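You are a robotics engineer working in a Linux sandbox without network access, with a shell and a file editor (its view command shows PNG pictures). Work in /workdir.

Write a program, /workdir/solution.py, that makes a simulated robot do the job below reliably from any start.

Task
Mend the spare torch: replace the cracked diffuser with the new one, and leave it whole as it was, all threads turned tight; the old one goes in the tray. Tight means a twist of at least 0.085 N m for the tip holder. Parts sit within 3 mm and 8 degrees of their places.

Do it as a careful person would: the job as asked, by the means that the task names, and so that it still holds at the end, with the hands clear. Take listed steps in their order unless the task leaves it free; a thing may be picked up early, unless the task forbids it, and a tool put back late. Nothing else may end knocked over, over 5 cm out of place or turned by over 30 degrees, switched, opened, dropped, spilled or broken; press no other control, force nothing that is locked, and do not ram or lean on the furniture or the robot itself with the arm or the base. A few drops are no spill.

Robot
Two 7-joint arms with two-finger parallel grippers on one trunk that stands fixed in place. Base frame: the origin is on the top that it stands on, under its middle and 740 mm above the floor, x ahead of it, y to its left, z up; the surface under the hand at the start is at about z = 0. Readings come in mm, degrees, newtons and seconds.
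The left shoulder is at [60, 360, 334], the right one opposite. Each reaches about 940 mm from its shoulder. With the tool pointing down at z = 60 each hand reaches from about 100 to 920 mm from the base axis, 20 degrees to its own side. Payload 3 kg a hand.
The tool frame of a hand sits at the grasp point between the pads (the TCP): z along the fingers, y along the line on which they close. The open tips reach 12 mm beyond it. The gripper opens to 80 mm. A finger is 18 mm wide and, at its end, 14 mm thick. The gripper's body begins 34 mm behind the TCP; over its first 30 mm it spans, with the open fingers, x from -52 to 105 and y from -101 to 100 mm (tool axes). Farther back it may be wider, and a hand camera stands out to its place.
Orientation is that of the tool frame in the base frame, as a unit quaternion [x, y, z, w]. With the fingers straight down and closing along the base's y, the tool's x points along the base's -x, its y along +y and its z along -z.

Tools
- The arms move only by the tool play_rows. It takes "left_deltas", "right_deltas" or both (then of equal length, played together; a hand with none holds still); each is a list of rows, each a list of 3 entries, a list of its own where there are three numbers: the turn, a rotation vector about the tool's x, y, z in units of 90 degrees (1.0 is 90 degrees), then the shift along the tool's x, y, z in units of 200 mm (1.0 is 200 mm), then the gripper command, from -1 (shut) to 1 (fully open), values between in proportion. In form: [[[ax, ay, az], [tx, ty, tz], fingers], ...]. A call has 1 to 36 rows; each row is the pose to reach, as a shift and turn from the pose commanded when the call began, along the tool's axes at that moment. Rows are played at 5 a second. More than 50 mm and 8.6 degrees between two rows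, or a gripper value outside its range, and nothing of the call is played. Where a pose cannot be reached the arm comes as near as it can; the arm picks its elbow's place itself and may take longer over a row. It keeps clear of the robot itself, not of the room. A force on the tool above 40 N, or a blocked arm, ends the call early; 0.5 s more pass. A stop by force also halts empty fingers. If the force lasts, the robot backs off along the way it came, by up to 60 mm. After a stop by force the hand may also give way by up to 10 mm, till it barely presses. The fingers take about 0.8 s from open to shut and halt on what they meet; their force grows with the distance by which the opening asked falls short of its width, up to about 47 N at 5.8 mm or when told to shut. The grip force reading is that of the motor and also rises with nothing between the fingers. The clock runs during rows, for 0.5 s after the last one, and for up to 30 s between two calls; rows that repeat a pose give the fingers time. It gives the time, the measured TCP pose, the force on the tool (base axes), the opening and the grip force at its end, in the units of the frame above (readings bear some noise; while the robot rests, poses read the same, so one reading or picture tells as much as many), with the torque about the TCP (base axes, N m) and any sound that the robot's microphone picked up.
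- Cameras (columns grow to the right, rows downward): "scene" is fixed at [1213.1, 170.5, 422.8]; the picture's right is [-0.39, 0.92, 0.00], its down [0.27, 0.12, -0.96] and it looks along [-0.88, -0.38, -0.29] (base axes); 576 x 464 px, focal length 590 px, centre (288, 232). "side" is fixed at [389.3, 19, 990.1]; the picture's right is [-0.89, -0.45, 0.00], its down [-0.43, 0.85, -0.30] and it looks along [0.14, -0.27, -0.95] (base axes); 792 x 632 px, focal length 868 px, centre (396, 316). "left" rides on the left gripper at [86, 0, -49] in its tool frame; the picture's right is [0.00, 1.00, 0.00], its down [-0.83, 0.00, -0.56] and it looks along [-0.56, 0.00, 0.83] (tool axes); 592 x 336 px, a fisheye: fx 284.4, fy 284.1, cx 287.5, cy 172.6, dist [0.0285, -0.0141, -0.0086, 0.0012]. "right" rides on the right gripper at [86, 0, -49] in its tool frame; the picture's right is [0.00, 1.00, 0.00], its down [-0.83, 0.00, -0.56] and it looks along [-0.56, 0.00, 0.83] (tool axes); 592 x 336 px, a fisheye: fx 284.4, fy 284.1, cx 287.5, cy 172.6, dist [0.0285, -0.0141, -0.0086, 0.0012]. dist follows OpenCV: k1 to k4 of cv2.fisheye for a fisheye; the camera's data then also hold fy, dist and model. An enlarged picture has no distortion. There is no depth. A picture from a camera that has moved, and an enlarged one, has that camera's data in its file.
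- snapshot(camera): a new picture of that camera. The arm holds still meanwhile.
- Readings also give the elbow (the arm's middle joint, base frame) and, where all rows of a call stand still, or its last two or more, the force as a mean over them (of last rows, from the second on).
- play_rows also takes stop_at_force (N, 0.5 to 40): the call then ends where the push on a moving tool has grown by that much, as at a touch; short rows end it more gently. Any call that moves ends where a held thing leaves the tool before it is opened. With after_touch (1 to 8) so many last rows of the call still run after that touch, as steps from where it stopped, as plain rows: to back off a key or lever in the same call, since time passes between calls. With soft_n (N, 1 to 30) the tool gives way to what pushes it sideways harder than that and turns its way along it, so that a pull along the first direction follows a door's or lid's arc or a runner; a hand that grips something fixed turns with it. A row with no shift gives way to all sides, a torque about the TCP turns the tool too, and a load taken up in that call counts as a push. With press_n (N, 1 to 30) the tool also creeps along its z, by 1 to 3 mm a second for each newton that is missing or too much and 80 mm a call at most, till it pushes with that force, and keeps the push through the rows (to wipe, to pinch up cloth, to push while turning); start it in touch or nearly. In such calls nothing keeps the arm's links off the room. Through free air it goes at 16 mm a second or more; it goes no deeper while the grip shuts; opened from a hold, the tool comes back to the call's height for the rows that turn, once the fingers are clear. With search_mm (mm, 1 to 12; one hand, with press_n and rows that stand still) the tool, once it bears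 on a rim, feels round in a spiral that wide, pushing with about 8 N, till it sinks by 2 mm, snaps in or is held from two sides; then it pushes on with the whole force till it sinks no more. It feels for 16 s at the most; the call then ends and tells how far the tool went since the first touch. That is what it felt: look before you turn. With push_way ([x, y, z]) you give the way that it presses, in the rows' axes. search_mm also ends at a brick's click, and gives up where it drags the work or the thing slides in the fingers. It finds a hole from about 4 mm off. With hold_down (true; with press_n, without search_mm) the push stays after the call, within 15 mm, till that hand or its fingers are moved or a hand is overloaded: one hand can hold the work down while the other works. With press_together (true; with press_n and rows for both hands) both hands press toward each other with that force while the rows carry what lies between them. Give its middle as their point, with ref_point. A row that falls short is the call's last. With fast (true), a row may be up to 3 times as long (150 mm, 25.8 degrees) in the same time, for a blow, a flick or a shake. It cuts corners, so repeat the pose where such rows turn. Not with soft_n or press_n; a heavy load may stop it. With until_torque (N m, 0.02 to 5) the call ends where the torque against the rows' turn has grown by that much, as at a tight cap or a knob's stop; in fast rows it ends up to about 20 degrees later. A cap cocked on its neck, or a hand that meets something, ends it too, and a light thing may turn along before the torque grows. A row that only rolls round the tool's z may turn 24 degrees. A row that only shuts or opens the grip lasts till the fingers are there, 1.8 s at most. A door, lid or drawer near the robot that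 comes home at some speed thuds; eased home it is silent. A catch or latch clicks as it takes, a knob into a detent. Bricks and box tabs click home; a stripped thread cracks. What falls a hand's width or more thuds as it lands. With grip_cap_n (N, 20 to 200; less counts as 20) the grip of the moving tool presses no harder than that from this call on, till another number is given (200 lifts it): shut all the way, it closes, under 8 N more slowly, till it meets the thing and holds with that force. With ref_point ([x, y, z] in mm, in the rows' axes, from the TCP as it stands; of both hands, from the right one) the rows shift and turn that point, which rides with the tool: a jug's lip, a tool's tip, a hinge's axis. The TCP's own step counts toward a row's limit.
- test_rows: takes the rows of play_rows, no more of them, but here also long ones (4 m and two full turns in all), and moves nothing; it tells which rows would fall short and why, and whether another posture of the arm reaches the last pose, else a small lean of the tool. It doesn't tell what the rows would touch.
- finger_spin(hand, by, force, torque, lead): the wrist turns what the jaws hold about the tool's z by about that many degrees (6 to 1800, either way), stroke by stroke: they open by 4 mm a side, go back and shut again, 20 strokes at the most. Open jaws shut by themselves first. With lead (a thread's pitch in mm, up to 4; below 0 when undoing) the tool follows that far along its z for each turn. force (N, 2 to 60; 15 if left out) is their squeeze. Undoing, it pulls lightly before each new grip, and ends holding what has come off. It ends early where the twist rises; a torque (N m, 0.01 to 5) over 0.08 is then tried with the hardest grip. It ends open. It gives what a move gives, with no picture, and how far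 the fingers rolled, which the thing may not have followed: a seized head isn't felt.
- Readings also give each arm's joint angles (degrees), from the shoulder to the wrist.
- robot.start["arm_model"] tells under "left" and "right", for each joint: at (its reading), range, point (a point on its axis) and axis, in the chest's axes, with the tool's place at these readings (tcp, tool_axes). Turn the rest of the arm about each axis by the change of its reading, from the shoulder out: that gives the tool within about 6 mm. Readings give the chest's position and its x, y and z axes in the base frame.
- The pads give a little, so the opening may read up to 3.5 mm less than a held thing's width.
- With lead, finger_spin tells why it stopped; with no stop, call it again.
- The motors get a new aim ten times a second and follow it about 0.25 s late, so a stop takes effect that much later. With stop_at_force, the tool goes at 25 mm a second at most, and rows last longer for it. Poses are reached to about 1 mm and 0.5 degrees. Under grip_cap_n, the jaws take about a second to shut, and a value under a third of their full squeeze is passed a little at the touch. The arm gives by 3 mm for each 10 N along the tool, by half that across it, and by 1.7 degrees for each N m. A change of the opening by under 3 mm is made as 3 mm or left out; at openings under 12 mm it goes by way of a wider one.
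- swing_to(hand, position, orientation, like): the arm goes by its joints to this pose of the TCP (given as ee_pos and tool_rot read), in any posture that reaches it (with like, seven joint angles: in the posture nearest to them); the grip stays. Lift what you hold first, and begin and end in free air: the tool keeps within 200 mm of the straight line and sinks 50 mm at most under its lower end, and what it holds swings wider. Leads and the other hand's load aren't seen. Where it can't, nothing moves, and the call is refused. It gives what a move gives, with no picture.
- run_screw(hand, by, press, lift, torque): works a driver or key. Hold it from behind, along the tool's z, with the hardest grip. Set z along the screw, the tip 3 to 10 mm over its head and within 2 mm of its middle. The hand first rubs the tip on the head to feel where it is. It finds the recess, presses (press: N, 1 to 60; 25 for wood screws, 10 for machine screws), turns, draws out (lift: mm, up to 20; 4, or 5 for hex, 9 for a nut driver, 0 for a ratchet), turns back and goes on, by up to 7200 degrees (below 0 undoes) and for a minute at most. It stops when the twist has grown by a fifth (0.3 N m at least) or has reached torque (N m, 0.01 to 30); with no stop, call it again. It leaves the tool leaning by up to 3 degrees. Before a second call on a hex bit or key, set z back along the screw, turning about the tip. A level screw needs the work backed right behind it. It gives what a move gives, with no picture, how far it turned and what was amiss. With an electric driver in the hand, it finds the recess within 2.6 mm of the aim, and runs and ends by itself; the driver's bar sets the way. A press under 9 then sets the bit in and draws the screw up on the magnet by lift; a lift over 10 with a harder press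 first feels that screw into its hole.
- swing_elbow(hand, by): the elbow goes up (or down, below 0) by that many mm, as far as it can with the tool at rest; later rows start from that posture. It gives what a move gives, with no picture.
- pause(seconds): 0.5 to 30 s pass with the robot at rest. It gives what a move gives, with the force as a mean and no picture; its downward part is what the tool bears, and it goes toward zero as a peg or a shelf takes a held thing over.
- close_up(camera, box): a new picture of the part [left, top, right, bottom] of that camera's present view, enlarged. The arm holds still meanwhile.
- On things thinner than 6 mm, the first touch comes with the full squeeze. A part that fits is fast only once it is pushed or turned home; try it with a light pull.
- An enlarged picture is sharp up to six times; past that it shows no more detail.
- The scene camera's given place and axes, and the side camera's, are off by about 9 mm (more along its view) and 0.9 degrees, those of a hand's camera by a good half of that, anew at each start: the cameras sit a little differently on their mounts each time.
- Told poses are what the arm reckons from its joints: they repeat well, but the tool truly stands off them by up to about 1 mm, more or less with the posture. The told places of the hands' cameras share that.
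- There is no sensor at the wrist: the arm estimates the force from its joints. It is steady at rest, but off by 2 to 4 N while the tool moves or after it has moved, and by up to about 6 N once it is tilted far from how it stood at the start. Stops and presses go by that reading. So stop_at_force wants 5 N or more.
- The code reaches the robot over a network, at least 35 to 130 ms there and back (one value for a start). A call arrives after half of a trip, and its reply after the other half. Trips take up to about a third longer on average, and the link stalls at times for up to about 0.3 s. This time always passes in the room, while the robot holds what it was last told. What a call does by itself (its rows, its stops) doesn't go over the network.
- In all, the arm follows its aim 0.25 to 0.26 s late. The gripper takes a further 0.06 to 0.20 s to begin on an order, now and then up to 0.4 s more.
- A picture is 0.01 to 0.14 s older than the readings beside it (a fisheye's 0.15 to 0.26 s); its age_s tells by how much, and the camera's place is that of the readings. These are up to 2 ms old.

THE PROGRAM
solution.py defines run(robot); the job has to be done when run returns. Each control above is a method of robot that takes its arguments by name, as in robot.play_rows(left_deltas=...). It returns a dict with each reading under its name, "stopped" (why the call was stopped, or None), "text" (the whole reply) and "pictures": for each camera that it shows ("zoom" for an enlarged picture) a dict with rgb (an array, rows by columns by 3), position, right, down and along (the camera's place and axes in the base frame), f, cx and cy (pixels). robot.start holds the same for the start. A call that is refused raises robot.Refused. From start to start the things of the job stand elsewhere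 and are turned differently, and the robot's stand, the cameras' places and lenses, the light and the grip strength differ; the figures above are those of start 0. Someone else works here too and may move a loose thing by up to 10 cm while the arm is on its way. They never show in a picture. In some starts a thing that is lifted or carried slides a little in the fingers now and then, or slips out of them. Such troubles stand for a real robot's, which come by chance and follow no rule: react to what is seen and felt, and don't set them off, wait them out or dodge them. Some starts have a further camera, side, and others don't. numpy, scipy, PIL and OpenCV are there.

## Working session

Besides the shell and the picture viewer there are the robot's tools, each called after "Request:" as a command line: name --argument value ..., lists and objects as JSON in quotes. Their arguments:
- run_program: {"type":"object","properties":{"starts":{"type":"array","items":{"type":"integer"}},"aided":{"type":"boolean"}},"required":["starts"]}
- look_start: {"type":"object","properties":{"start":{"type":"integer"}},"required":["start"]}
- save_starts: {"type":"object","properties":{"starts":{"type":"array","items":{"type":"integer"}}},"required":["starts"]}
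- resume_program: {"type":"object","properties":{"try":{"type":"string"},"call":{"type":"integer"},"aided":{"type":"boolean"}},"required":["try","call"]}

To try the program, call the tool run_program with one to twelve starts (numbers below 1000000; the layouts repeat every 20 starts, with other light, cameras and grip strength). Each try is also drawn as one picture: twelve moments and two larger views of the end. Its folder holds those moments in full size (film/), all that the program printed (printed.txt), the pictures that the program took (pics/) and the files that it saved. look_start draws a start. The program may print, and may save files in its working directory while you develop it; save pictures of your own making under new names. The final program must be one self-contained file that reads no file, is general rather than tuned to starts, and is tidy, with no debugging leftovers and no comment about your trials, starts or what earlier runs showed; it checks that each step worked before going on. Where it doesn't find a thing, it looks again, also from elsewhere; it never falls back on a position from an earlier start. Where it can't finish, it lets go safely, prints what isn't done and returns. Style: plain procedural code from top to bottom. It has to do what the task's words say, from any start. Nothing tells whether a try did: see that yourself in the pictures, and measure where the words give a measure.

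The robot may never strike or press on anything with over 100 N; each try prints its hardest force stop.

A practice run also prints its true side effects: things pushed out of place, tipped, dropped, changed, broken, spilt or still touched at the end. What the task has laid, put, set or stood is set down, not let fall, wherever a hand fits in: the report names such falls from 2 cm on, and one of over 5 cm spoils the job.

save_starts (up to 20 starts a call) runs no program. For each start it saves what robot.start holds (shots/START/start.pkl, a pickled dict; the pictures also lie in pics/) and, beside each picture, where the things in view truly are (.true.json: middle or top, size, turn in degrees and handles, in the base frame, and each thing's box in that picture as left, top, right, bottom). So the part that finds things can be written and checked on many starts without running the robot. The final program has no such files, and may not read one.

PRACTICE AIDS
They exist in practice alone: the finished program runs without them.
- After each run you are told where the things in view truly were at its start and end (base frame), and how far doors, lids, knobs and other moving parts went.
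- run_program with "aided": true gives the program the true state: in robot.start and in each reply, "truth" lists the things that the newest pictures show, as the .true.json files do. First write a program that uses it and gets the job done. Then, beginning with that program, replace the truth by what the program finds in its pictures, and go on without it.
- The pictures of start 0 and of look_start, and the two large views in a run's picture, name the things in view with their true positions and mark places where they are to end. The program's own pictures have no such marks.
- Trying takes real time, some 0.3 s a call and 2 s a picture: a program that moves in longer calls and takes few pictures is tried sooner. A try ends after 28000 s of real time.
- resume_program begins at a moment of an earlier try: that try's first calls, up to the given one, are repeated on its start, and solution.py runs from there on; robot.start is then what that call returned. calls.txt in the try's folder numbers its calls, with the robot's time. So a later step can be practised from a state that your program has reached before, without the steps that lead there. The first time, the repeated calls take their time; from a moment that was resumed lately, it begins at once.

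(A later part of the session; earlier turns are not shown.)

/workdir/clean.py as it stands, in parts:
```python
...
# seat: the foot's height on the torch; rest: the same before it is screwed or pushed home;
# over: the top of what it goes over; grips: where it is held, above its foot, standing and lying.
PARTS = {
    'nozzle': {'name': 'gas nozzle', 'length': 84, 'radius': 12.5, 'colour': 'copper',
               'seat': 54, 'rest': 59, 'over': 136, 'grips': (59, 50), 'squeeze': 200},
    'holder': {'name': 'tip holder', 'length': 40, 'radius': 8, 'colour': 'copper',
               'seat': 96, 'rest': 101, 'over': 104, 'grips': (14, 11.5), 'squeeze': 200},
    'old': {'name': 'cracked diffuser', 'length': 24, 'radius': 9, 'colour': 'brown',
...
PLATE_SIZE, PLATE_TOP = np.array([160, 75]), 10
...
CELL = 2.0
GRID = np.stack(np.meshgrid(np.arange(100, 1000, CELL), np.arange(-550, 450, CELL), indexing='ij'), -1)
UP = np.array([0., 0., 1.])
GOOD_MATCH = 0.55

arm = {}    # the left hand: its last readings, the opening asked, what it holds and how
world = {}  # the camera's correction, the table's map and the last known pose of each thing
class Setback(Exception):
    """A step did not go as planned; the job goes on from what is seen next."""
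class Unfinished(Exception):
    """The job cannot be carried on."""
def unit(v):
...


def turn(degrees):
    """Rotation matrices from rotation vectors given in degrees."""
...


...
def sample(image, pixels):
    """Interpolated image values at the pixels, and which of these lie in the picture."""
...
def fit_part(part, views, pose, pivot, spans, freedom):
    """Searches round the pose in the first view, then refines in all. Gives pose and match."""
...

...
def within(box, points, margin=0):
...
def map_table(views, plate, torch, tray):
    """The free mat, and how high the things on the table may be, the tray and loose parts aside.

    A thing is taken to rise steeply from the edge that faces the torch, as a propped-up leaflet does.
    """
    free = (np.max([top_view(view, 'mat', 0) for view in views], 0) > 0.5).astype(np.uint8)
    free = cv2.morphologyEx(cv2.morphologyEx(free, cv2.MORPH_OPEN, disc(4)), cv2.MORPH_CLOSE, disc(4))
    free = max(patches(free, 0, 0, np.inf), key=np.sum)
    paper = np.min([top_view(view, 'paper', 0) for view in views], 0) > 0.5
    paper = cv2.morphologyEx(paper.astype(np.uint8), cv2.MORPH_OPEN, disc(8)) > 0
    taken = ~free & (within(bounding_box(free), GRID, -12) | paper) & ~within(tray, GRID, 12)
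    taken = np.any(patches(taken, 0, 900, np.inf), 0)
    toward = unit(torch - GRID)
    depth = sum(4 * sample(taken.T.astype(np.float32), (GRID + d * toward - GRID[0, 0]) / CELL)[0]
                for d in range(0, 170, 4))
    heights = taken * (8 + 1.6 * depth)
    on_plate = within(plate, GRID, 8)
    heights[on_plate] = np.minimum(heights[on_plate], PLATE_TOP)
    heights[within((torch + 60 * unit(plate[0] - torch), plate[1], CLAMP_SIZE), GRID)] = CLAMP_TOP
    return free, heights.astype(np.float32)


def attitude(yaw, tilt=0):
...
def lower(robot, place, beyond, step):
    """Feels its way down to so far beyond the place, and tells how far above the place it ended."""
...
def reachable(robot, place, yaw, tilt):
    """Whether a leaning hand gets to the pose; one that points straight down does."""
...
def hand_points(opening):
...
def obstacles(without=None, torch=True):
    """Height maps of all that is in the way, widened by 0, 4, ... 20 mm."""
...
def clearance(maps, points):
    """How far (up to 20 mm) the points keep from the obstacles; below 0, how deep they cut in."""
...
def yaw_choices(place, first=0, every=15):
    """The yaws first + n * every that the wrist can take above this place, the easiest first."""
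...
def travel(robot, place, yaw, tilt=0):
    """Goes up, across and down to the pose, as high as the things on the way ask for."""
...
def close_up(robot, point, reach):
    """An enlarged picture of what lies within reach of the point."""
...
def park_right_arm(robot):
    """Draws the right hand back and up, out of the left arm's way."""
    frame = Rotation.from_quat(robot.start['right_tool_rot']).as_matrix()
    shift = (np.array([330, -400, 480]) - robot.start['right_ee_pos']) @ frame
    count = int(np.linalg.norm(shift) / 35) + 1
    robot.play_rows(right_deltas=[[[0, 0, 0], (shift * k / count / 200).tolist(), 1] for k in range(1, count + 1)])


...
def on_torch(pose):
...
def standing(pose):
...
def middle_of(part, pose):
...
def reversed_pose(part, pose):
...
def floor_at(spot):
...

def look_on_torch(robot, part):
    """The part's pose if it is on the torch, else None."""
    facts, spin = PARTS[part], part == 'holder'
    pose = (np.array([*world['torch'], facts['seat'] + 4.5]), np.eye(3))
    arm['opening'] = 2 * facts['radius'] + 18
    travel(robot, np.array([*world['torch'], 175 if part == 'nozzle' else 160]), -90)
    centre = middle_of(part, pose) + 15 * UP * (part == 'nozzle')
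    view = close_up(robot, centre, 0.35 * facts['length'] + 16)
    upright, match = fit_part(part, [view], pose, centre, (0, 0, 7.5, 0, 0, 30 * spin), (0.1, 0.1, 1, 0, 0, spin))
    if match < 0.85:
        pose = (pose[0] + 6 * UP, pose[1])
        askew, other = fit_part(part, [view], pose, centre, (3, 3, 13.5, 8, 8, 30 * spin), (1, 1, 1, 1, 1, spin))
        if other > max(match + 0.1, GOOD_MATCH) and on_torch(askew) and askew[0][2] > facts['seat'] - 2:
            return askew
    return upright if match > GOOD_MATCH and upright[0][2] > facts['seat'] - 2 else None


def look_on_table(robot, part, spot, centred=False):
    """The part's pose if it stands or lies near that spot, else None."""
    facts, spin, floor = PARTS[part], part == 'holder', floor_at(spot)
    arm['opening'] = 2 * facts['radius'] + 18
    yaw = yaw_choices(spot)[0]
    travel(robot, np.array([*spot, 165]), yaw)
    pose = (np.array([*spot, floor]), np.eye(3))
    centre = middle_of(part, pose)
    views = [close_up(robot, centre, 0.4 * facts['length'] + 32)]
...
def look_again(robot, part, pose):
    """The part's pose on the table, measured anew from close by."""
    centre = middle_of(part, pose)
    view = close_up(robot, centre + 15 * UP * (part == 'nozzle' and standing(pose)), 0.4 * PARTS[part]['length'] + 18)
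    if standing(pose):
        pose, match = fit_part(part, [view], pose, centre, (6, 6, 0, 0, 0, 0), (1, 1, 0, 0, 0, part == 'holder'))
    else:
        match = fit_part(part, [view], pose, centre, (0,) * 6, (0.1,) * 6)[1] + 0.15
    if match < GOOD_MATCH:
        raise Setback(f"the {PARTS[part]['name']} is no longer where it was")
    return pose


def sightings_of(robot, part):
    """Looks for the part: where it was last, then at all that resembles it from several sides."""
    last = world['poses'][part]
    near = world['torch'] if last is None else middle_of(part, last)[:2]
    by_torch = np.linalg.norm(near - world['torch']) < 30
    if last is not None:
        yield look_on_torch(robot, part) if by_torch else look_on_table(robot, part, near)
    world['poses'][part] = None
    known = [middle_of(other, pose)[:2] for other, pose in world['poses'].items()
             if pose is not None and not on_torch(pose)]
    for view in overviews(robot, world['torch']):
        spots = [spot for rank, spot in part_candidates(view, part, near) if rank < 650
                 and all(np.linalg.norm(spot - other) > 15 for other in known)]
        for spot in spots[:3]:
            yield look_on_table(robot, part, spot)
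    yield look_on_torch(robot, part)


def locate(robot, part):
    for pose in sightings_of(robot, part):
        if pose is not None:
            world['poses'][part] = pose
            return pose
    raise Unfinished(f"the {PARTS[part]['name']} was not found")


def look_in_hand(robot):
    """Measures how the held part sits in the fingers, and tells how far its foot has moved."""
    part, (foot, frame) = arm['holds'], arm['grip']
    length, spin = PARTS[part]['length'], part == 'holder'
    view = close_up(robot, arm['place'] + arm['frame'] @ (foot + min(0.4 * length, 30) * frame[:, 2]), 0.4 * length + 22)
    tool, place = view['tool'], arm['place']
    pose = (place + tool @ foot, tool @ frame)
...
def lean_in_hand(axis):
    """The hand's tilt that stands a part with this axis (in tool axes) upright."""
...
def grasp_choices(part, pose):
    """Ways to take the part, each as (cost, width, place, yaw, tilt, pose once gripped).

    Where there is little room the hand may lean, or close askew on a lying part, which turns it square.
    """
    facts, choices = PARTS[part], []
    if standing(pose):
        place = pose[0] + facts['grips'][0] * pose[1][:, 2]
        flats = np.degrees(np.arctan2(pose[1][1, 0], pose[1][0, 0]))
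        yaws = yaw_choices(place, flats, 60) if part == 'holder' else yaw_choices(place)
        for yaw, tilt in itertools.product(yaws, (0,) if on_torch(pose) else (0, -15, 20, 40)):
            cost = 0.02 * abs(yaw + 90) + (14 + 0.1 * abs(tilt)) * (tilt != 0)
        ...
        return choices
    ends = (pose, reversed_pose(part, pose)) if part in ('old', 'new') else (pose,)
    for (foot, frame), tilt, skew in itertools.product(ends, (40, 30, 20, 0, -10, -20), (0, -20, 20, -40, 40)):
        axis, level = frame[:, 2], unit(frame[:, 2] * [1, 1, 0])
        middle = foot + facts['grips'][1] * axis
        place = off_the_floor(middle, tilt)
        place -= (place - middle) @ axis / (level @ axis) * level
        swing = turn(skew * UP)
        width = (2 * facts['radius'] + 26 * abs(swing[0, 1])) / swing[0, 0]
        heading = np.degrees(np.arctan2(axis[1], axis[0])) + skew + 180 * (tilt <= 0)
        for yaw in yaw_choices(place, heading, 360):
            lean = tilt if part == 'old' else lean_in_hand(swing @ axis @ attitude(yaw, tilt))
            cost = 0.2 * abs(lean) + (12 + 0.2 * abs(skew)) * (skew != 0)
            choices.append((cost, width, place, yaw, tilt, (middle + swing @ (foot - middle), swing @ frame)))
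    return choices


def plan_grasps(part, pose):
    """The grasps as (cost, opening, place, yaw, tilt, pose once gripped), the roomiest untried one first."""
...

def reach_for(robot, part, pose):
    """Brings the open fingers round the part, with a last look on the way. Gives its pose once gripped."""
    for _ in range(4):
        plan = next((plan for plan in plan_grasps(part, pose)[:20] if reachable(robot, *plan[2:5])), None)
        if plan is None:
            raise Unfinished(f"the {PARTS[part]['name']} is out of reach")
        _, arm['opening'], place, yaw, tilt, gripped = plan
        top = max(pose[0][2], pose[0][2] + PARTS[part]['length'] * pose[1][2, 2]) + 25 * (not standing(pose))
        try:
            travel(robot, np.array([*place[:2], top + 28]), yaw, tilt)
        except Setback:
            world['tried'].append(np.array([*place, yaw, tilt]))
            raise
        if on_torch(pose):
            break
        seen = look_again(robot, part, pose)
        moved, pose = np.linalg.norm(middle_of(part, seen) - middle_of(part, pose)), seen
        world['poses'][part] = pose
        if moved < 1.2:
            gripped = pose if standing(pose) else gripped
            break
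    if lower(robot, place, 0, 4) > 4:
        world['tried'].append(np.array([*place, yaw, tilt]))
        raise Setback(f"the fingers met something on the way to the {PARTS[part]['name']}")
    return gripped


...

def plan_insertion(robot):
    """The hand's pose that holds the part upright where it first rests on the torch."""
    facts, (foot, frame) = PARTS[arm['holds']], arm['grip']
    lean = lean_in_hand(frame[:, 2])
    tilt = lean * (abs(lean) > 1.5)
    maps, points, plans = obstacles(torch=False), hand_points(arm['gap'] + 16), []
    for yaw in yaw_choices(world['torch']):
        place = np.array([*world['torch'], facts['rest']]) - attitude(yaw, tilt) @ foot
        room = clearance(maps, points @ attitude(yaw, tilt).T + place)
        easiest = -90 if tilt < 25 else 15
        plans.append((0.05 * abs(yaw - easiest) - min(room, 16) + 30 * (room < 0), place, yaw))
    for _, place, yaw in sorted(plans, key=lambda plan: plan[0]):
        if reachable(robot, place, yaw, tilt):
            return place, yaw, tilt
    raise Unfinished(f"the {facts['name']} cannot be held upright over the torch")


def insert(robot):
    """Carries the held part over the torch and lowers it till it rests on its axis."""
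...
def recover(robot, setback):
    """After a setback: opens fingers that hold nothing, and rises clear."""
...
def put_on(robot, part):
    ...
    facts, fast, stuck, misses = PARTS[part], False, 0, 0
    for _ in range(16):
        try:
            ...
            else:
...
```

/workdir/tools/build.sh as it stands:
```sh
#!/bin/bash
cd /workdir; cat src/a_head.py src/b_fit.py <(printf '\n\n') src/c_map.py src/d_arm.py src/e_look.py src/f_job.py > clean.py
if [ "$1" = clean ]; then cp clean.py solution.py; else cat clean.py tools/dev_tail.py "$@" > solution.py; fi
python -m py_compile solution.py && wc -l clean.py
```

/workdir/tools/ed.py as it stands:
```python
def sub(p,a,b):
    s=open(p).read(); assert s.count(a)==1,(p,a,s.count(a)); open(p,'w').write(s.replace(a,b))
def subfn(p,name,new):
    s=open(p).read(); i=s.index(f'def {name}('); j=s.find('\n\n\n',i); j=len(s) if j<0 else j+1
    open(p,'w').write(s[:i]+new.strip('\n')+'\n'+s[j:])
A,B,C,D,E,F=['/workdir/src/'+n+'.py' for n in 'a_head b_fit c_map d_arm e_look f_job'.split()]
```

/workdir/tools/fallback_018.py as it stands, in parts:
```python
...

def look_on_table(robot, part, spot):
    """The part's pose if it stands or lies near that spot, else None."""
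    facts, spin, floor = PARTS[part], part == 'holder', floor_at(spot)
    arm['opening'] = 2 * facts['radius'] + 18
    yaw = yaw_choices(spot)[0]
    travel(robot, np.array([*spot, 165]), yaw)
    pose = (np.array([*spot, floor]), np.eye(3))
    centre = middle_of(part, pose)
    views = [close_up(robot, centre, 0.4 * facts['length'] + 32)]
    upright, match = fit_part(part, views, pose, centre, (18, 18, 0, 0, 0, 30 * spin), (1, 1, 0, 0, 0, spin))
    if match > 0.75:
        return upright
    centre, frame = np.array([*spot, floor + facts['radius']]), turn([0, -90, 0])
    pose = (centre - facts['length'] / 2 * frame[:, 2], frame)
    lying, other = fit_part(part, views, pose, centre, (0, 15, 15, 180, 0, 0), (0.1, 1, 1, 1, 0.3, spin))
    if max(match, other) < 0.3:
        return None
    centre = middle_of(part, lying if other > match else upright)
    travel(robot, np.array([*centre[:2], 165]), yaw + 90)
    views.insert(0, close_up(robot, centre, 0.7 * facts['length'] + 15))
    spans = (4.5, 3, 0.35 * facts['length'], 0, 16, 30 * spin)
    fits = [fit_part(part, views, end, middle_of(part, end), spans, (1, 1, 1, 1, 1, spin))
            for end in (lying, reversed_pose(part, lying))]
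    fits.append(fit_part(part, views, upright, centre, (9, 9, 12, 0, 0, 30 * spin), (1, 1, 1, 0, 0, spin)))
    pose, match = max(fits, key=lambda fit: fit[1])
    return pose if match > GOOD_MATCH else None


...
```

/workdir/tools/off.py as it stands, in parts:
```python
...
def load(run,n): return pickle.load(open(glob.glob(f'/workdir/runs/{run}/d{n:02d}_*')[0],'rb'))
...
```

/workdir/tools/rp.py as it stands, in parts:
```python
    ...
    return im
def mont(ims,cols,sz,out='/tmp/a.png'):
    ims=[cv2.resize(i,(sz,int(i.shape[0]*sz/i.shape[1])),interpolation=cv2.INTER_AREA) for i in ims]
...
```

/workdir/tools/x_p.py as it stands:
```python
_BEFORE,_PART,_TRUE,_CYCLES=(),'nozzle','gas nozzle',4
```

View /tmp/m.png

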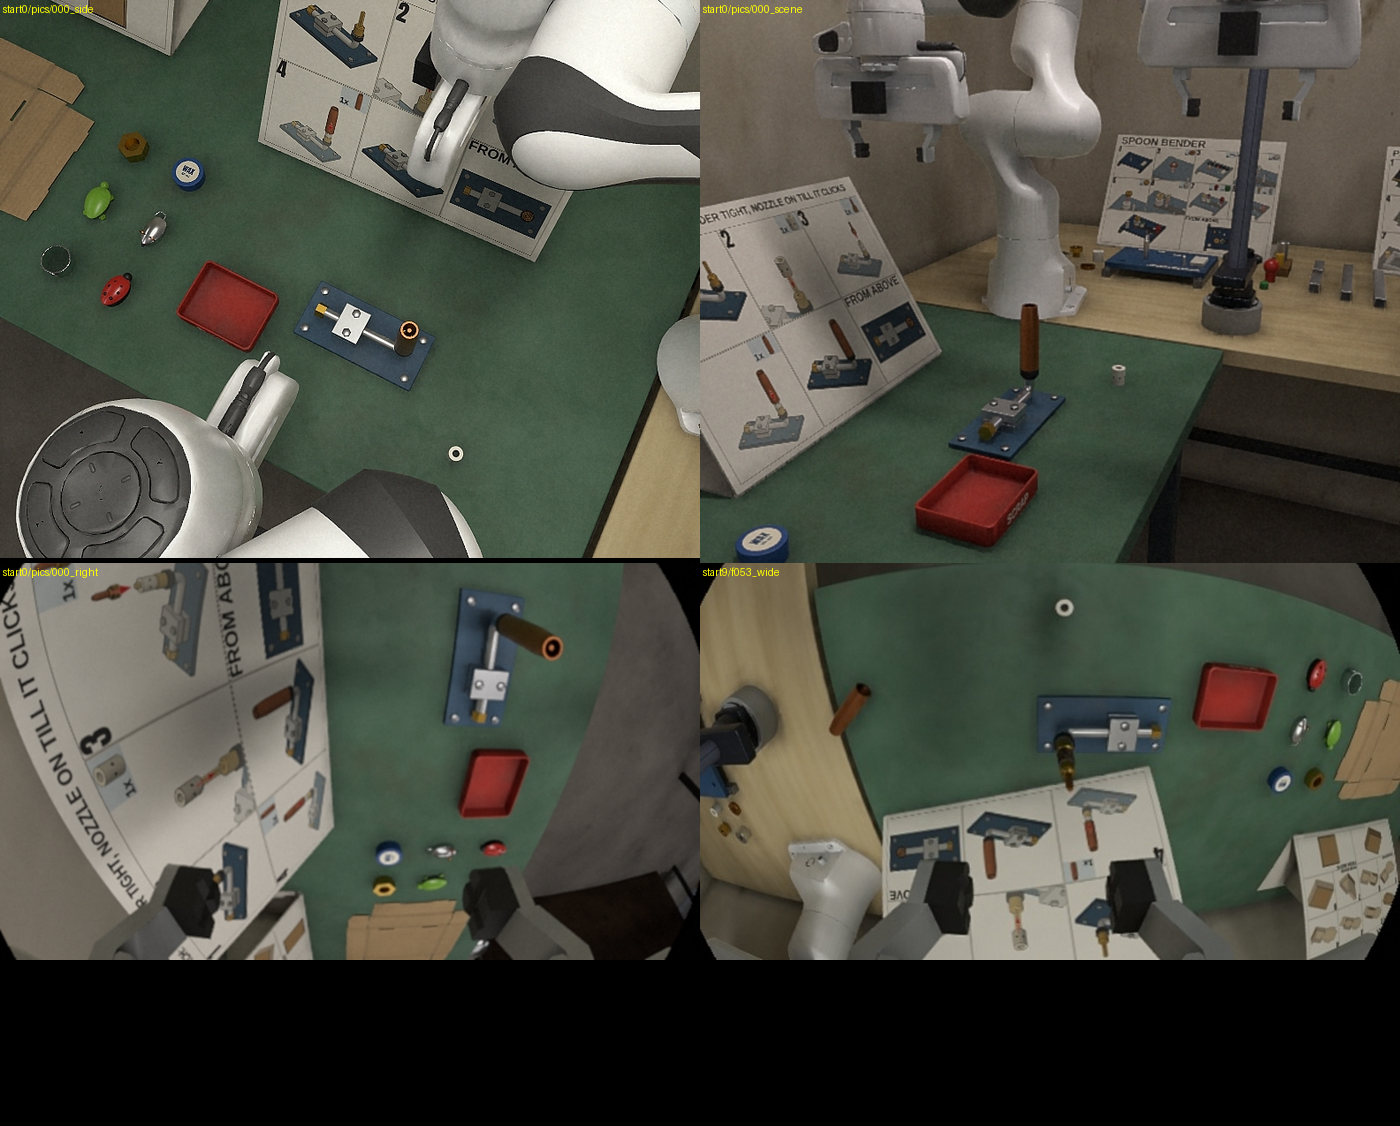

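```bash
cd /workdir && cat tools/mc.py && python - <<'E'
exec(open('tools/ed.py').read())
sub(A,"GOOD_MATCH = 0.55","FAIR_MATCH, CLEAR_MATCH = 0.55, 0.64")
sub(A,"'grips': (59, 50)","'grips': (59, 50, 34, 64)")
sub(A,"grips: where it is held, above its foot, standing and lying.","grips: where it is held above its foot, first standing, then lying.")
sub(D,"np.array([330, -400, 480])","np.array([300, -560, 480])")
subfn(E,'look_on_torch','''
def look_on_torch(robot, part):
    """The part's likeliest pose on the torch, and how well it matched."""
    facts, spin = PARTS[part], part == 'holder'
    pose = (np.array([*world['torch'], facts['seat'] + 4.5]), np.eye(3))
    arm['opening'] = 2 * facts['radius'] + 18
    travel(robot, np.array([*world['torch'], 175 if part == 'nozzle' else 160]), -90)
    centre = middle_of(part, pose) + 15 * UP * (part == 'nozzle')
    view = close_up(robot, centre, 0.35 * facts['length'] + 16)
    upright, match = fit_part(part, [view], pose, centre, (0, 0, 7.5, 0, 0, 30 * spin), (0.1, 0.1, 1, 0, 0, spin))
    if match < 0.85:
        pose = (pose[0] + 6 * UP, pose[1])
        askew, other = fit_part(part, [view], pose, centre, (3, 3, 13.5, 8, 8, 30 * spin), (1, 1, 1, 1, 1, spin))
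        if other > match + 0.1 and on_torch(askew) and askew[0][2] > facts['seat'] - 2:
            return askew, other
    return upright, match * (upright[0][2] > facts['seat'] - 2)
''')
subfn(E,'look_on_table','''
def look_on_table(robot, part, spot):
    """The part's likeliest pose, standing or lying, near that spot, and how well it matched."""
    facts, spin, floor = PARTS[part], part == 'holder', floor_at(spot)
    arm['opening'] = 2 * facts['radius'] + 18
    yaw = yaw_choices(spot)[0]
    travel(robot, np.array([*spot, 165]), yaw)
    pose = (np.array([*spot, floor]), np.eye(3))
    centre = middle_of(part, pose)
    views = [close_up(robot, centre, 0.4 * facts['length'] + 32)]
    upright, match = fit_part(part, views, pose, centre, (18, 18, 0, 0, 0, 30 * spin), (1, 1, 0, 0, 0, spin))
    if match > 0.75:
        return upright, match
    centre, frame = np.array([*spot, floor + facts['radius']]), turn([0, -90, 0])
    pose = (centre - facts['length'] / 2 * frame[:, 2], frame)
    lying, other = fit_part(part, views, pose, centre, (0, 15, 15, 180, 0, 0), (0.1, 1, 1, 1, 0.3, spin))
    if max(match, other) < 0.3:
        return upright, match
    centre = middle_of(part, lying if other > match else upright)
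    travel(robot, np.array([*centre[:2], 165]), yaw + 90)
    views.insert(0, close_up(robot, centre, 0.7 * facts['length'] + 15))
    spans = (4.5, 3, 0.35 * facts['length'], 0, 16, 30 * spin)
    fits = [fit_part(part, views, end, middle_of(part, end), spans, (1, 1, 1, 1, 1, spin))
            for end in (lying, reversed_pose(part, lying))]
    fits.append(fit_part(part, views, upright, centre, (9, 9, 12, 0, 0, 30 * spin), (1, 1, 1, 0, 0, spin)))
    return max(fits, key=lambda fit: fit[1])
''')
sub(E,"    if match < GOOD_MATCH:","    if match < FAIR_MATCH:")
sub(E,'''            yield look_on_table(robot, part, spot)
''','''            try:
                yield look_on_table(robot, part, spot)
            except Setback as setback:
                recover(robot, setback)
''')
subfn(E,'locate','''
def locate(robot, part):
    """The part's pose, from the first clear sighting or else from the best one."""
    pose, match = None, FAIR_MATCH
    for sighting in sightings_of(robot, part):
        if sighting[1] > match:
            pose, match = sighting
        if match > CLEAR_MATCH:
            break
    if pose is None:
        raise Unfinished(f"the {PARTS[part]['name']} was not found")
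    world['poses'][part] = pose
    return pose
''')
sub(F,'''    for (foot, frame), tilt, skew in itertools.product(ends, (40, 30, 20, 0, -10, -20), (0, -20, 20, -40, 40)):
        axis, level = frame[:, 2], unit(frame[:, 2] * [1, 1, 0])
        middle = foot + facts['grips'][1] * axis
''','''    tilts, skews = (40, 30, 20, 0, -10, -20), (0, -20, 20, -35, 35, -48, 48)
    for (foot, frame), grip, tilt, skew in itertools.product(ends, facts['grips'][1:], tilts, skews):
        axis, level = frame[:, 2], unit(frame[:, 2] * [1, 1, 0])
        middle = foot + grip * axis
''')
sub(F,'''        heading = np.degrees(np.arctan2(axis[1], axis[0])) + skew + 180 * (tilt <= 0)
        for yaw in yaw_choices(place, heading, 360):
            lean = tilt if part == 'old' else lean_in_hand(swing @ axis @ attitude(yaw, tilt))
            cost = 0.2 * abs(lean) + (12 + 0.2 * abs(skew)) * (skew != 0)
''','''        for yaw in yaw_choices(place, np.degrees(np.arctan2(axis[1], axis[0])) + skew, 180):
            lean = tilt if part == 'old' else lean_in_hand(swing @ axis @ attitude(yaw, tilt))
            cost = 0.2 * (abs(lean) + abs(skew) + abs(grip - facts['grips'][1])) + 12 * (skew != 0)
''')
subfn(F,'reach_for','''
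def reach_for(robot, part, pose):
    """Brings the open fingers round the part, with a last look on the way. Gives its pose once gripped.

    A grasp that fails on the way stays on the list of tried ones.
    """
    for looks_left in (3, 2, 1, 0):
        plan = next((plan for plan in plan_grasps(part, pose)[:40] if reachable(robot, *plan[2:5])), None)
        if plan is None:
            raise Unfinished(f"the {PARTS[part]['name']} is out of reach")
        _, arm['opening'], place, yaw, tilt, gripped = plan
        world['tried'].append(np.array([*place, yaw, tilt]))
        top = max(pose[0][2], pose[0][2] + PARTS[part]['length'] * pose[1][2, 2]) + 25 * (not standing(pose))
        travel(robot, np.array([*place[:2], top + 28]), yaw, tilt)
        seen = pose if on_torch(pose) else look_again(robot, part, pose)
        moved = np.linalg.norm(middle_of(part, seen) - middle_of(part, pose))
        pose = world['poses'][part] = seen
        if moved < 1.2 or not looks_left:
            break
        world['tried'].pop()
    if lower(robot, place, 0, 4) > 4:
        raise Setback(f"the fingers met something on the way to the {PARTS[part]['name']}")
    world['tried'].pop()
    return pose if standing(pose) else gripped
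''')
subfn(F,'plan_insertion','''
def plan_insertion(robot):
    """The hand's pose that holds the part upright where it first rests on the torch."""
    facts, (foot, frame) = PARTS[arm['holds']], arm['grip']
    lean = lean_in_hand(frame[:, 2])
    tilt = lean * (abs(lean) > 1.5)
    maps, points, plans = obstacles(torch=False), hand_points(arm['gap'] + 16), []
    for yaw in yaw_choices(world['torch']):
        place = np.array([*world['torch'], facts['rest']]) - attitude(yaw, tilt) @ foot
        room = clearance(maps, points @ attitude(yaw, tilt).T + place)
        if abs(tilt) < 12 or abs(tilt) < 93 and room >= 4:
            plans.append((0.05 * abs(yaw - (-90 if tilt < 25 else 15)) - min(room, 16), place, yaw))
    for _, place, yaw in sorted(plans, key=lambda plan: plan[0]):
        if reachable(robot, place, yaw, tilt):
            return place, yaw, tilt
    raise Setback(f"the {facts['name']} cannot be held upright over the torch with this grip")
''')
sub(F,"    for _ in range(16):","    for _ in range(24):")
E
tools/build.sh; grep -n "GOOD_MATCH" clean.py
```

```text
import pickle,time,sys
exec(open('/workdir/clean.py').read())
np.set_printoptions(precision=1,suppress=True,linewidth=200)
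rng=np.random.default_rng(0); arm.update(holds=None)
from collections import Counter
for part,lie in (('nozzle',1),('holder',1),('new',1),('nozzle',0),('holder',0),('new',0)):
  C=Counter(); bad=[]; t0=time.time()
  for s in (3,4,11,12):
    world.update(pickle.load(open(f'/workdir/runs/{sys.argv[1]}_start{s}/world.pkl','rb'))); world['tried']=[]
    T=world['torch']; f=PARTS[part]
    world['poses']={'nozzle':None,'holder':None,'old':None,'new':None}
    if part=='nozzle': world['poses']['holder']=(np.array([*T,96]),np.eye(3))
    H=obstacles(); n=0
    while n<20:
        r,a,h=rng.uniform(20,150),rng.uniform(0,360),rng.uniform(0,360)
        c=T+r*turn(a*UP)[:2,0]; fl=floor_at(c)
        fr=turn(h*UP)@turn([0,-90*lie,0]); foot=np.array([*c,fl+f['radius']*lie])-lie*f['length']/2*fr[:,2]
        pts=np.array([foot+k*fr[:,2]+f['radius']*turn(b*UP)[:,0]*0.9 for k in np.linspace(0,f['length']*lie,5) for b in range(0,360,60)]); pts[:,2]=fl+2
        if clearance(H,pts)<0: continue
        n+=1
        p=plan_grasps(part,(foot,fr))[0]; room=clearance(H,hand_points(p[1])@attitude(p[3],p[4]).T+p[2]+0.1*UP)
        skew=abs(np.degrees(np.arccos(np.clip(abs(p[5][1][:,2]@fr[:,2]),0,1))))>5
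        k='blocked' if room<0 else 'skew' if skew else 'tilt' if not lie and p[4] else 'plain'; C[k]+=1
        if room<0: bad.append((round(r),round(room)))
  print(part,lie,dict(C),sorted(bad),'%.1fs'%((time.time()-t0)/80))
1130 clean.py
657:        if other > max(match + 0.1, GOOD_MATCH) and on_torch(askew) and askew[0][2] > facts['seat'] - 2:
659:    return upright if match > GOOD_MATCH and upright[0][2] > facts['seat'] - 2 else None
692:    return pose if match > GOOD_MATCH else None
703:    if match < GOOD_MATCH:Traceback (most recent call last):
  File "<stdin>", line 5, in <module>
  File "<string>", line 2, in sub
AssertionError: ('/workdir/src/d_arm.py', 'np.array([330, -400, 480])', 0)
```

```bash
cd /workdir && python - <<'E'
exec(open('tools/ed.py').read())
sub(E,"np.array([330, -400, 480])","np.array([300, -560, 480])")
subfn(E,'look_on_torch','''
def look_on_torch(robot, part):
    """The part's likeliest pose on the torch, and how well it matched."""
    facts, spin = PARTS[part], part == 'holder'
    pose = (np.array([*world['torch'], facts['seat'] + 4.5]), np.eye(3))
    arm['opening'] = 2 * facts['radius'] + 18
    travel(robot, np.array([*world['torch'], 175 if part == 'nozzle' else 160]), -90)
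    centre = middle_of(part, pose) + 15 * UP * (part == 'nozzle')
    view = close_up(robot, centre, 0.35 * facts['length'] + 16)
    upright, match = fit_part(part, [view], pose, centre, (0, 0, 7.5, 0, 0, 30 * spin), (0.1, 0.1, 1, 0, 0, spin))
    if match < 0.85:
        pose = (pose[0] + 6 * UP, pose[1])
        askew, other = fit_part(part, [view], pose, centre, (3, 3, 13.5, 8, 8, 30 * spin), (1, 1, 1, 1, 1, spin))
        if other > match + 0.1 and on_torch(askew) and askew[0][2] > facts['seat'] - 2:
            return askew, other
    return upright, match * (upright[0][2] > facts['seat'] - 2)
''')
subfn(E,'look_on_table','''
def look_on_table(robot, part, spot):
    """The part's likeliest pose, standing or lying, near that spot, and how well it matched."""
    facts, spin, floor = PARTS[part], part == 'holder', floor_at(spot)
    arm['opening'] = 2 * facts['radius'] + 18
    yaw = yaw_choices(spot)[0]
    travel(robot, np.array([*spot, 165]), yaw)
    pose = (np.array([*spot, floor]), np.eye(3))
    centre = middle_of(part, pose)
    views = [close_up(robot, centre, 0.4 * facts['length'] + 32)]
    upright, match = fit_part(part, views, pose, centre, (18, 18, 0, 0, 0, 30 * spin), (1, 1, 0, 0, 0, spin))
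    if match > 0.75:
        return upright, match
    centre, frame = np.array([*spot, floor + facts['radius']]), turn([0, -90, 0])
    pose = (centre - facts['length'] / 2 * frame[:, 2], frame)
    lying, other = fit_part(part, views, pose, centre, (0, 15, 15, 180, 0, 0), (0.1, 1, 1, 1, 0.3, spin))
    if max(match, other) < 0.3:
        return upright, match
    centre = middle_of(part, lying if other > match else upright)
    travel(robot, np.array([*centre[:2], 165]), yaw + 90)
    views.insert(0, close_up(robot, centre, 0.7 * facts['length'] + 15))
    spans = (4.5, 3, 0.35 * facts['length'], 0, 16, 30 * spin)
    fits = [fit_part(part, views, end, middle_of(part, end), spans, (1, 1, 1, 1, 1, spin))
            for end in (lying, reversed_pose(part, lying))]
    fits.append(fit_part(part, views, upright, centre, (9, 9, 12, 0, 0, 30 * spin), (1, 1, 1, 0, 0, spin)))
    return max(fits, key=lambda fit: fit[1])
''')
sub(E,"    if match < GOOD_MATCH:","    if match < FAIR_MATCH:")
sub(E,'''            yield look_on_table(robot, part, spot)
''','''            try:
                yield look_on_table(robot, part, spot)
            except Setback as setback:
                recover(robot, setback)
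''')
subfn(E,'locate','''
def locate(robot, part):
    """The part's pose, from the first clear sighting or else from the best one."""
    pose, match = None, FAIR_MATCH
    for sighting in sightings_of(robot, part):
        if sighting[1] > match:
            pose, match = sighting
        if match > CLEAR_MATCH:
            break
    if pose is None:
        raise Unfinished(f"the {PARTS[part]['name']} was not found")
    world['poses'][part] = pose
    return pose
''')
sub(F,'''    for (foot, frame), tilt, skew in itertools.product(ends, (40, 30, 20, 0, -10, -20), (0, -20, 20, -40, 40)):
        axis, level = frame[:, 2], unit(frame[:, 2] * [1, 1, 0])
        middle = foot + facts['grips'][1] * axis
''','''    tilts, skews = (40, 30, 20, 0, -10, -20), (0, -20, 20, -35, 35, -48, 48)
    for (foot, frame), grip, tilt, skew in itertools.product(ends, facts['grips'][1:], tilts, skews):
        axis, level = frame[:, 2], unit(frame[:, 2] * [1, 1, 0])
        middle = foot + grip * axis
''')
sub(F,'''        heading = np.degrees(np.arctan2(axis[1], axis[0])) + skew + 180 * (tilt <= 0)
        for yaw in yaw_choices(place, heading, 360):
            lean = tilt if part == 'old' else lean_in_hand(swing @ axis @ attitude(yaw, tilt))
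            cost = 0.2 * abs(lean) + (12 + 0.2 * abs(skew)) * (skew != 0)
''','''        for yaw in yaw_choices(place, np.degrees(np.arctan2(axis[1], axis[0])) + skew, 180):
            lean = tilt if part == 'old' else lean_in_hand(swing @ axis @ attitude(yaw, tilt))
            cost = 0.2 * (abs(lean) + abs(skew) + abs(grip - facts['grips'][1])) + 12 * (skew != 0)
''')
subfn(F,'reach_for','''
def reach_for(robot, part, pose):
    """Brings the open fingers round the part, with a last look on the way. Gives its pose once gripped.

    A grasp that fails on the way stays on the list of tried ones.
    """
    for looks_left in (3, 2, 1, 0):
        plan = next((plan for plan in plan_grasps(part, pose)[:40] if reachable(robot, *plan[2:5])), None)
        if plan is None:
            raise Unfinished(f"the {PARTS[part]['name']} is out of reach")
        _, arm['opening'], place, yaw, tilt, gripped = plan
        world['tried'].append(np.array([*place, yaw, tilt]))
        top = max(pose[0][2], pose[0][2] + PARTS[part]['length'] * pose[1][2, 2]) + 25 * (not standing(pose))
        travel(robot, np.array([*place[:2], top + 28]), yaw, tilt)
        seen = pose if on_torch(pose) else look_again(robot, part, pose)
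        moved = np.linalg.norm(middle_of(part, seen) - middle_of(part, pose))
        pose = world['poses'][part] = seen
        if moved < 1.2 or not looks_left:
            break
        world['tried'].pop()
    if lower(robot, place, 0, 4) > 4:
        raise Setback(f"the fingers met something on the way to the {PARTS[part]['name']}")
    world['tried'].pop()
    return pose if standing(pose) else gripped
''')
subfn(F,'plan_insertion','''
def plan_insertion(robot):
    """The hand's pose that holds the part upright where it first rests on the torch."""
    facts, (foot, frame) = PARTS[arm['holds']], arm['grip']
    lean = lean_in_hand(frame[:, 2])
    tilt = lean * (abs(lean) > 1.5)
    maps, points, plans = obstacles(torch=False), hand_points(arm['gap'] + 16), []
    for yaw in yaw_choices(world['torch']):
        place = np.array([*world['torch'], facts['rest']]) - attitude(yaw, tilt) @ foot
        room = clearance(maps, points @ attitude(yaw, tilt).T + place)
        if abs(tilt) < 12 or abs(tilt) < 93 and room >= 4:
            plans.append((0.05 * abs(yaw - (-90 if tilt < 25 else 15)) - min(room, 16), place, yaw))
    for _, place, yaw in sorted(plans, key=lambda plan: plan[0]):
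        if reachable(robot, place, yaw, tilt):
            return place, yaw, tilt
    raise Setback(f"the {facts['name']} cannot be held upright over the torch with this grip")
''')
sub(F,"    for _ in range(16):","    for _ in range(24):")
E
tools/build.sh; grep -n "GOOD_MATCH" clean.py
cat > tools/mc2.py <<'E'
import pickle,time,sys
exec(open('/workdir/clean.py').read())
np.set_printoptions(precision=1,suppress=True,linewidth=200)
rng=np.random.default_rng(0); arm.update(holds=None)
from collections import Counter
C=Counter(); t0=time.time(); ims=[]
for s in (30,5,9,0,8,11):
    world.update(pickle.load(open(f'/workdir/runs/020_start{s}/world.pkl','rb'))); world['tried']=[]
    T=world['torch']; part='nozzle'; f=PARTS[part]
    world['poses']={'nozzle':None,'holder':(np.array([*T,96]),np.eye(3)),'old':None,'new':None}
    H=obstacles(); n=0
    im=cv2.resize(cv2.applyColorMap(np.clip(H[0],0,255).astype(np.uint8),cv2.COLORMAP_BONE),None,fx=2,fy=2); 
    px=lambda p:(int(p[1]-GRID[0,0,1]),int(p[0]-GRID[0,0,0]))
    while n<40:
        c=T+[-60,-10]+rng.normal(0,70,2); h=rng.uniform(0,360); fl=floor_at(c)
        fr=turn(h*UP)@turn([0,-90,0]); foot=np.array([*c,fl+f['radius']])-f['length']/2*fr[:,2]
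        pts=np.array([foot+k*fr[:,2]+f['radius']*turn(b*UP)[:,0]*0.6 for k in np.linspace(0,f['length'],5) for b in range(0,360,60)]); pts[:,2]=fl+2
        if clearance(H,pts)<0: continue
        n+=1
        p=plan_grasps(part,(foot,fr))[0]; room=clearance(H,hand_points(p[1])@attitude(p[3],p[4]).T+p[2]+0.1*UP)
        skew=abs(np.degrees(np.arccos(np.clip(abs(p[5][1][:,2]@fr[:,2]),0,1))))>5
        lean=lean_in_hand(p[5][1][:,2]@attitude(p[3],p[4]))
        k='blocked' if room<0 else 'skew' if skew else 'plain'; C[k]+=1; C['regrasp']+=abs(lean)>93
        cv2.line(im,px(foot),px(foot+84*fr[:,2]),{'blocked':(0,0,255),'skew':(0,255,255),'plain':(0,200,0)}[k],2)
        if room<0: cv2.putText(im,str(round(room)),px(c),0,0.5,(255,255,255),1)
    ims.append(im[50:550,220:720])
print(dict(C),'%.1fs'%((time.time()-t0)/240))
cv2.imwrite('/tmp/a.png',np.vstack([np.hstack(ims[:3]),np.hstack(ims[3:])]))
E
python tools/mc2.py
```

```text
1131 clean.py
{'blocked': 23, 'regrasp': np.int64(47), 'plain': 172, 'skew': 45} 0.3s
```

View /tmp/a.png

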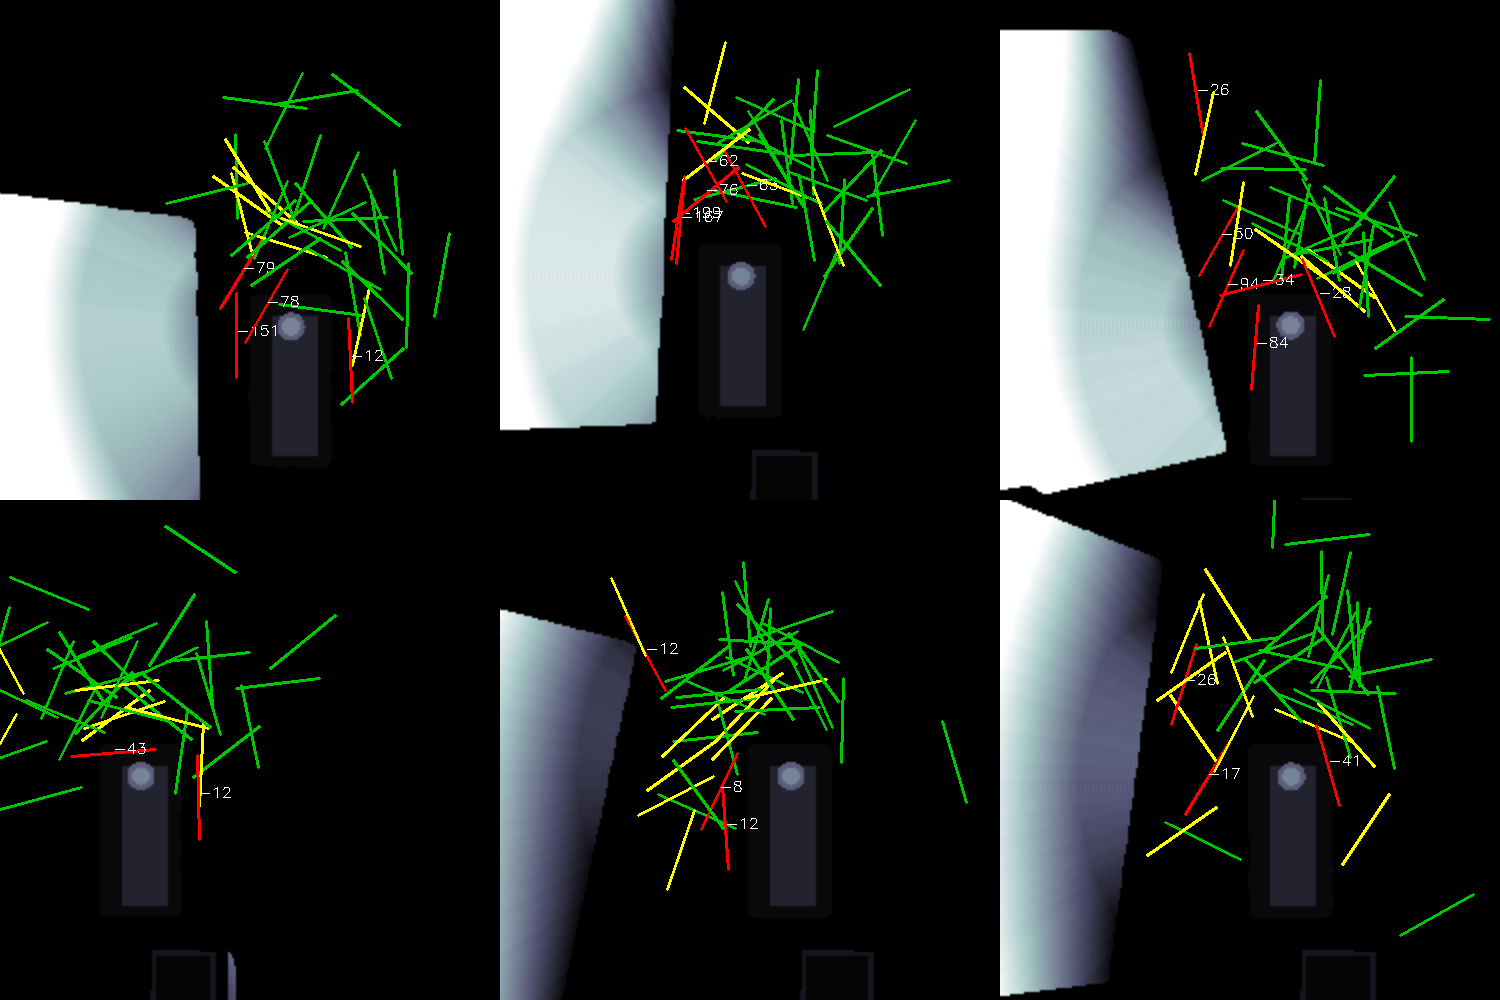

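```bash
cd /workdir && python - <<'E'
exec(open('tools/ed.py').read())
sub(C,'''    toward = unit(torch - GRID)
    depth = sum(4 * sample(taken.T.astype(np.float32), (GRID + d * toward - GRID[0, 0]) / CELL)[0]
                for d in range(0, 170, 4))
    heights = taken * (8 + 1.6 * depth)
    on_plate = within(plate, GRID, 8)
    heights[on_plate] = np.minimum(heights[on_plate], PLATE_TOP)
''','''    taken = (taken & ~within(plate, GRID, 8)).T.astype(np.float32)
    rays = [sample(taken, (GRID + d * unit(torch - GRID) - GRID[0, 0]) / CELL)[0] > 0.5 for d in range(0, 170, 4)]
    heights = rays[0] * (4 + 1.6 * 4 * np.cumprod(rays, 0).sum(0))
    heights[within(plate, GRID, 2)] = PLATE_TOP
''')
s=open('tools/mc2.py').read()
s=s.replace("    T=world['torch'];","""    import glob; vs=[pickle.load(open(g,'rb')) for g in sorted(glob.glob(f'/workdir/runs/020_start{s}/f*_wide.pkl'))[1:3]]
    world['free'],world['heights']=map_table(vs,world['plate'],world['torch'],world['tray'])
    T=world['torch'];""")
open('tools/mc2.py','w').write(s)
E
tools/build.sh; python tools/mc2.py
```

```text
1129 clean.py
{'blocked': 18, 'regrasp': np.int64(46), 'plain': 187, 'skew': 35} 0.3s
```

View /tmp/a.png

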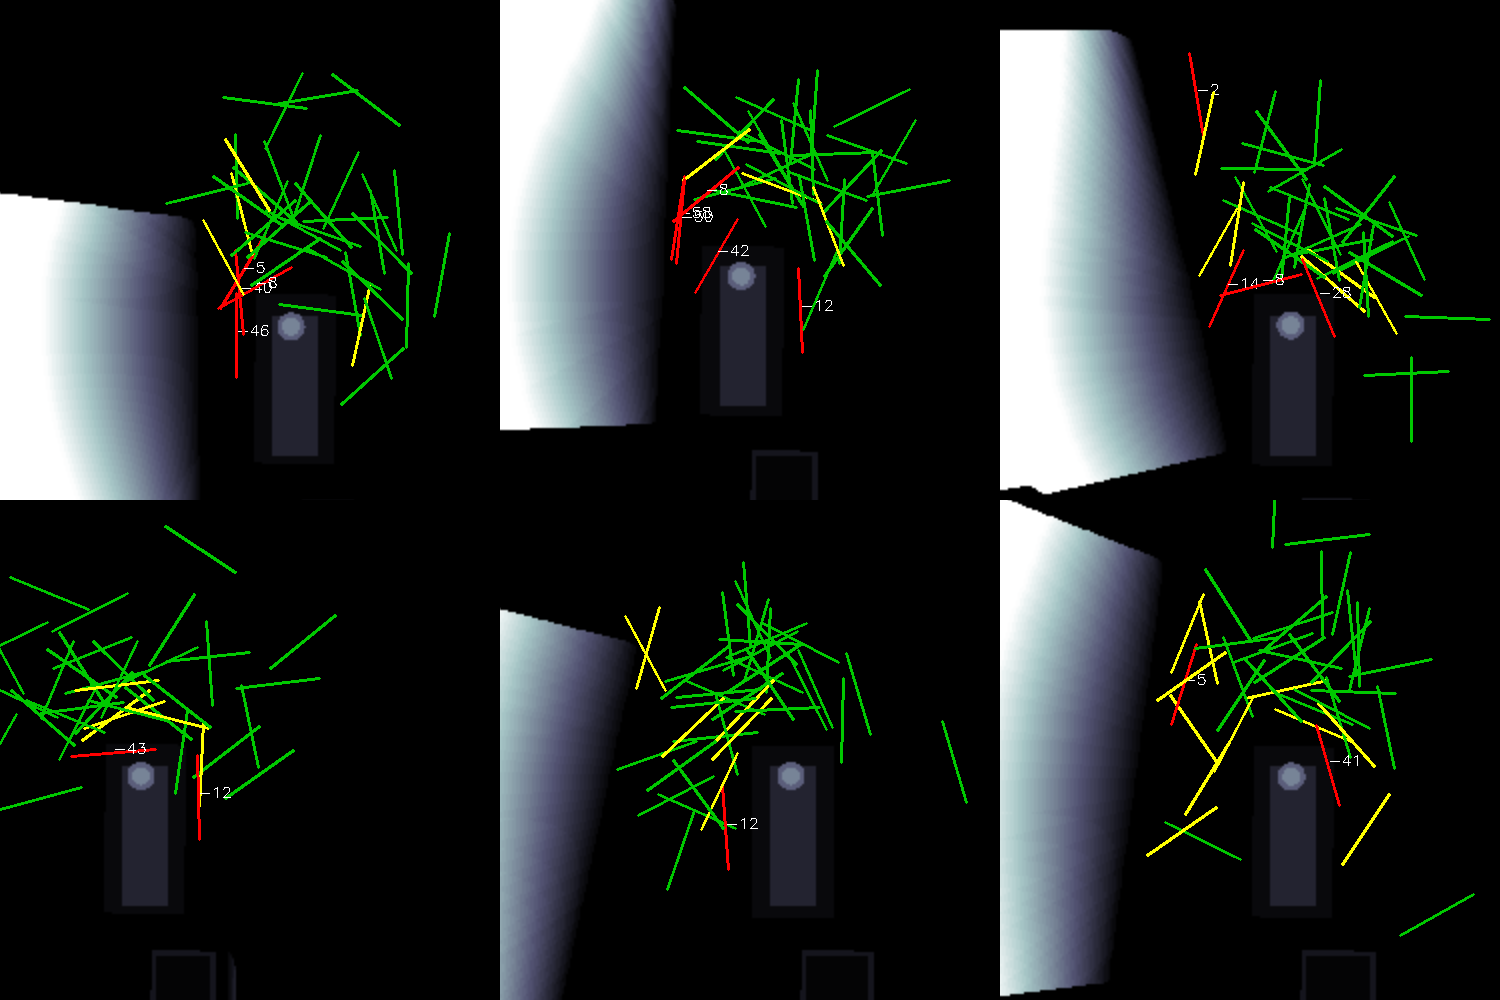

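```bash
cd /workdir && tools/build.sh tools/x_cycle.py tools/x_p.py
```

```text
1129 clean.py
```

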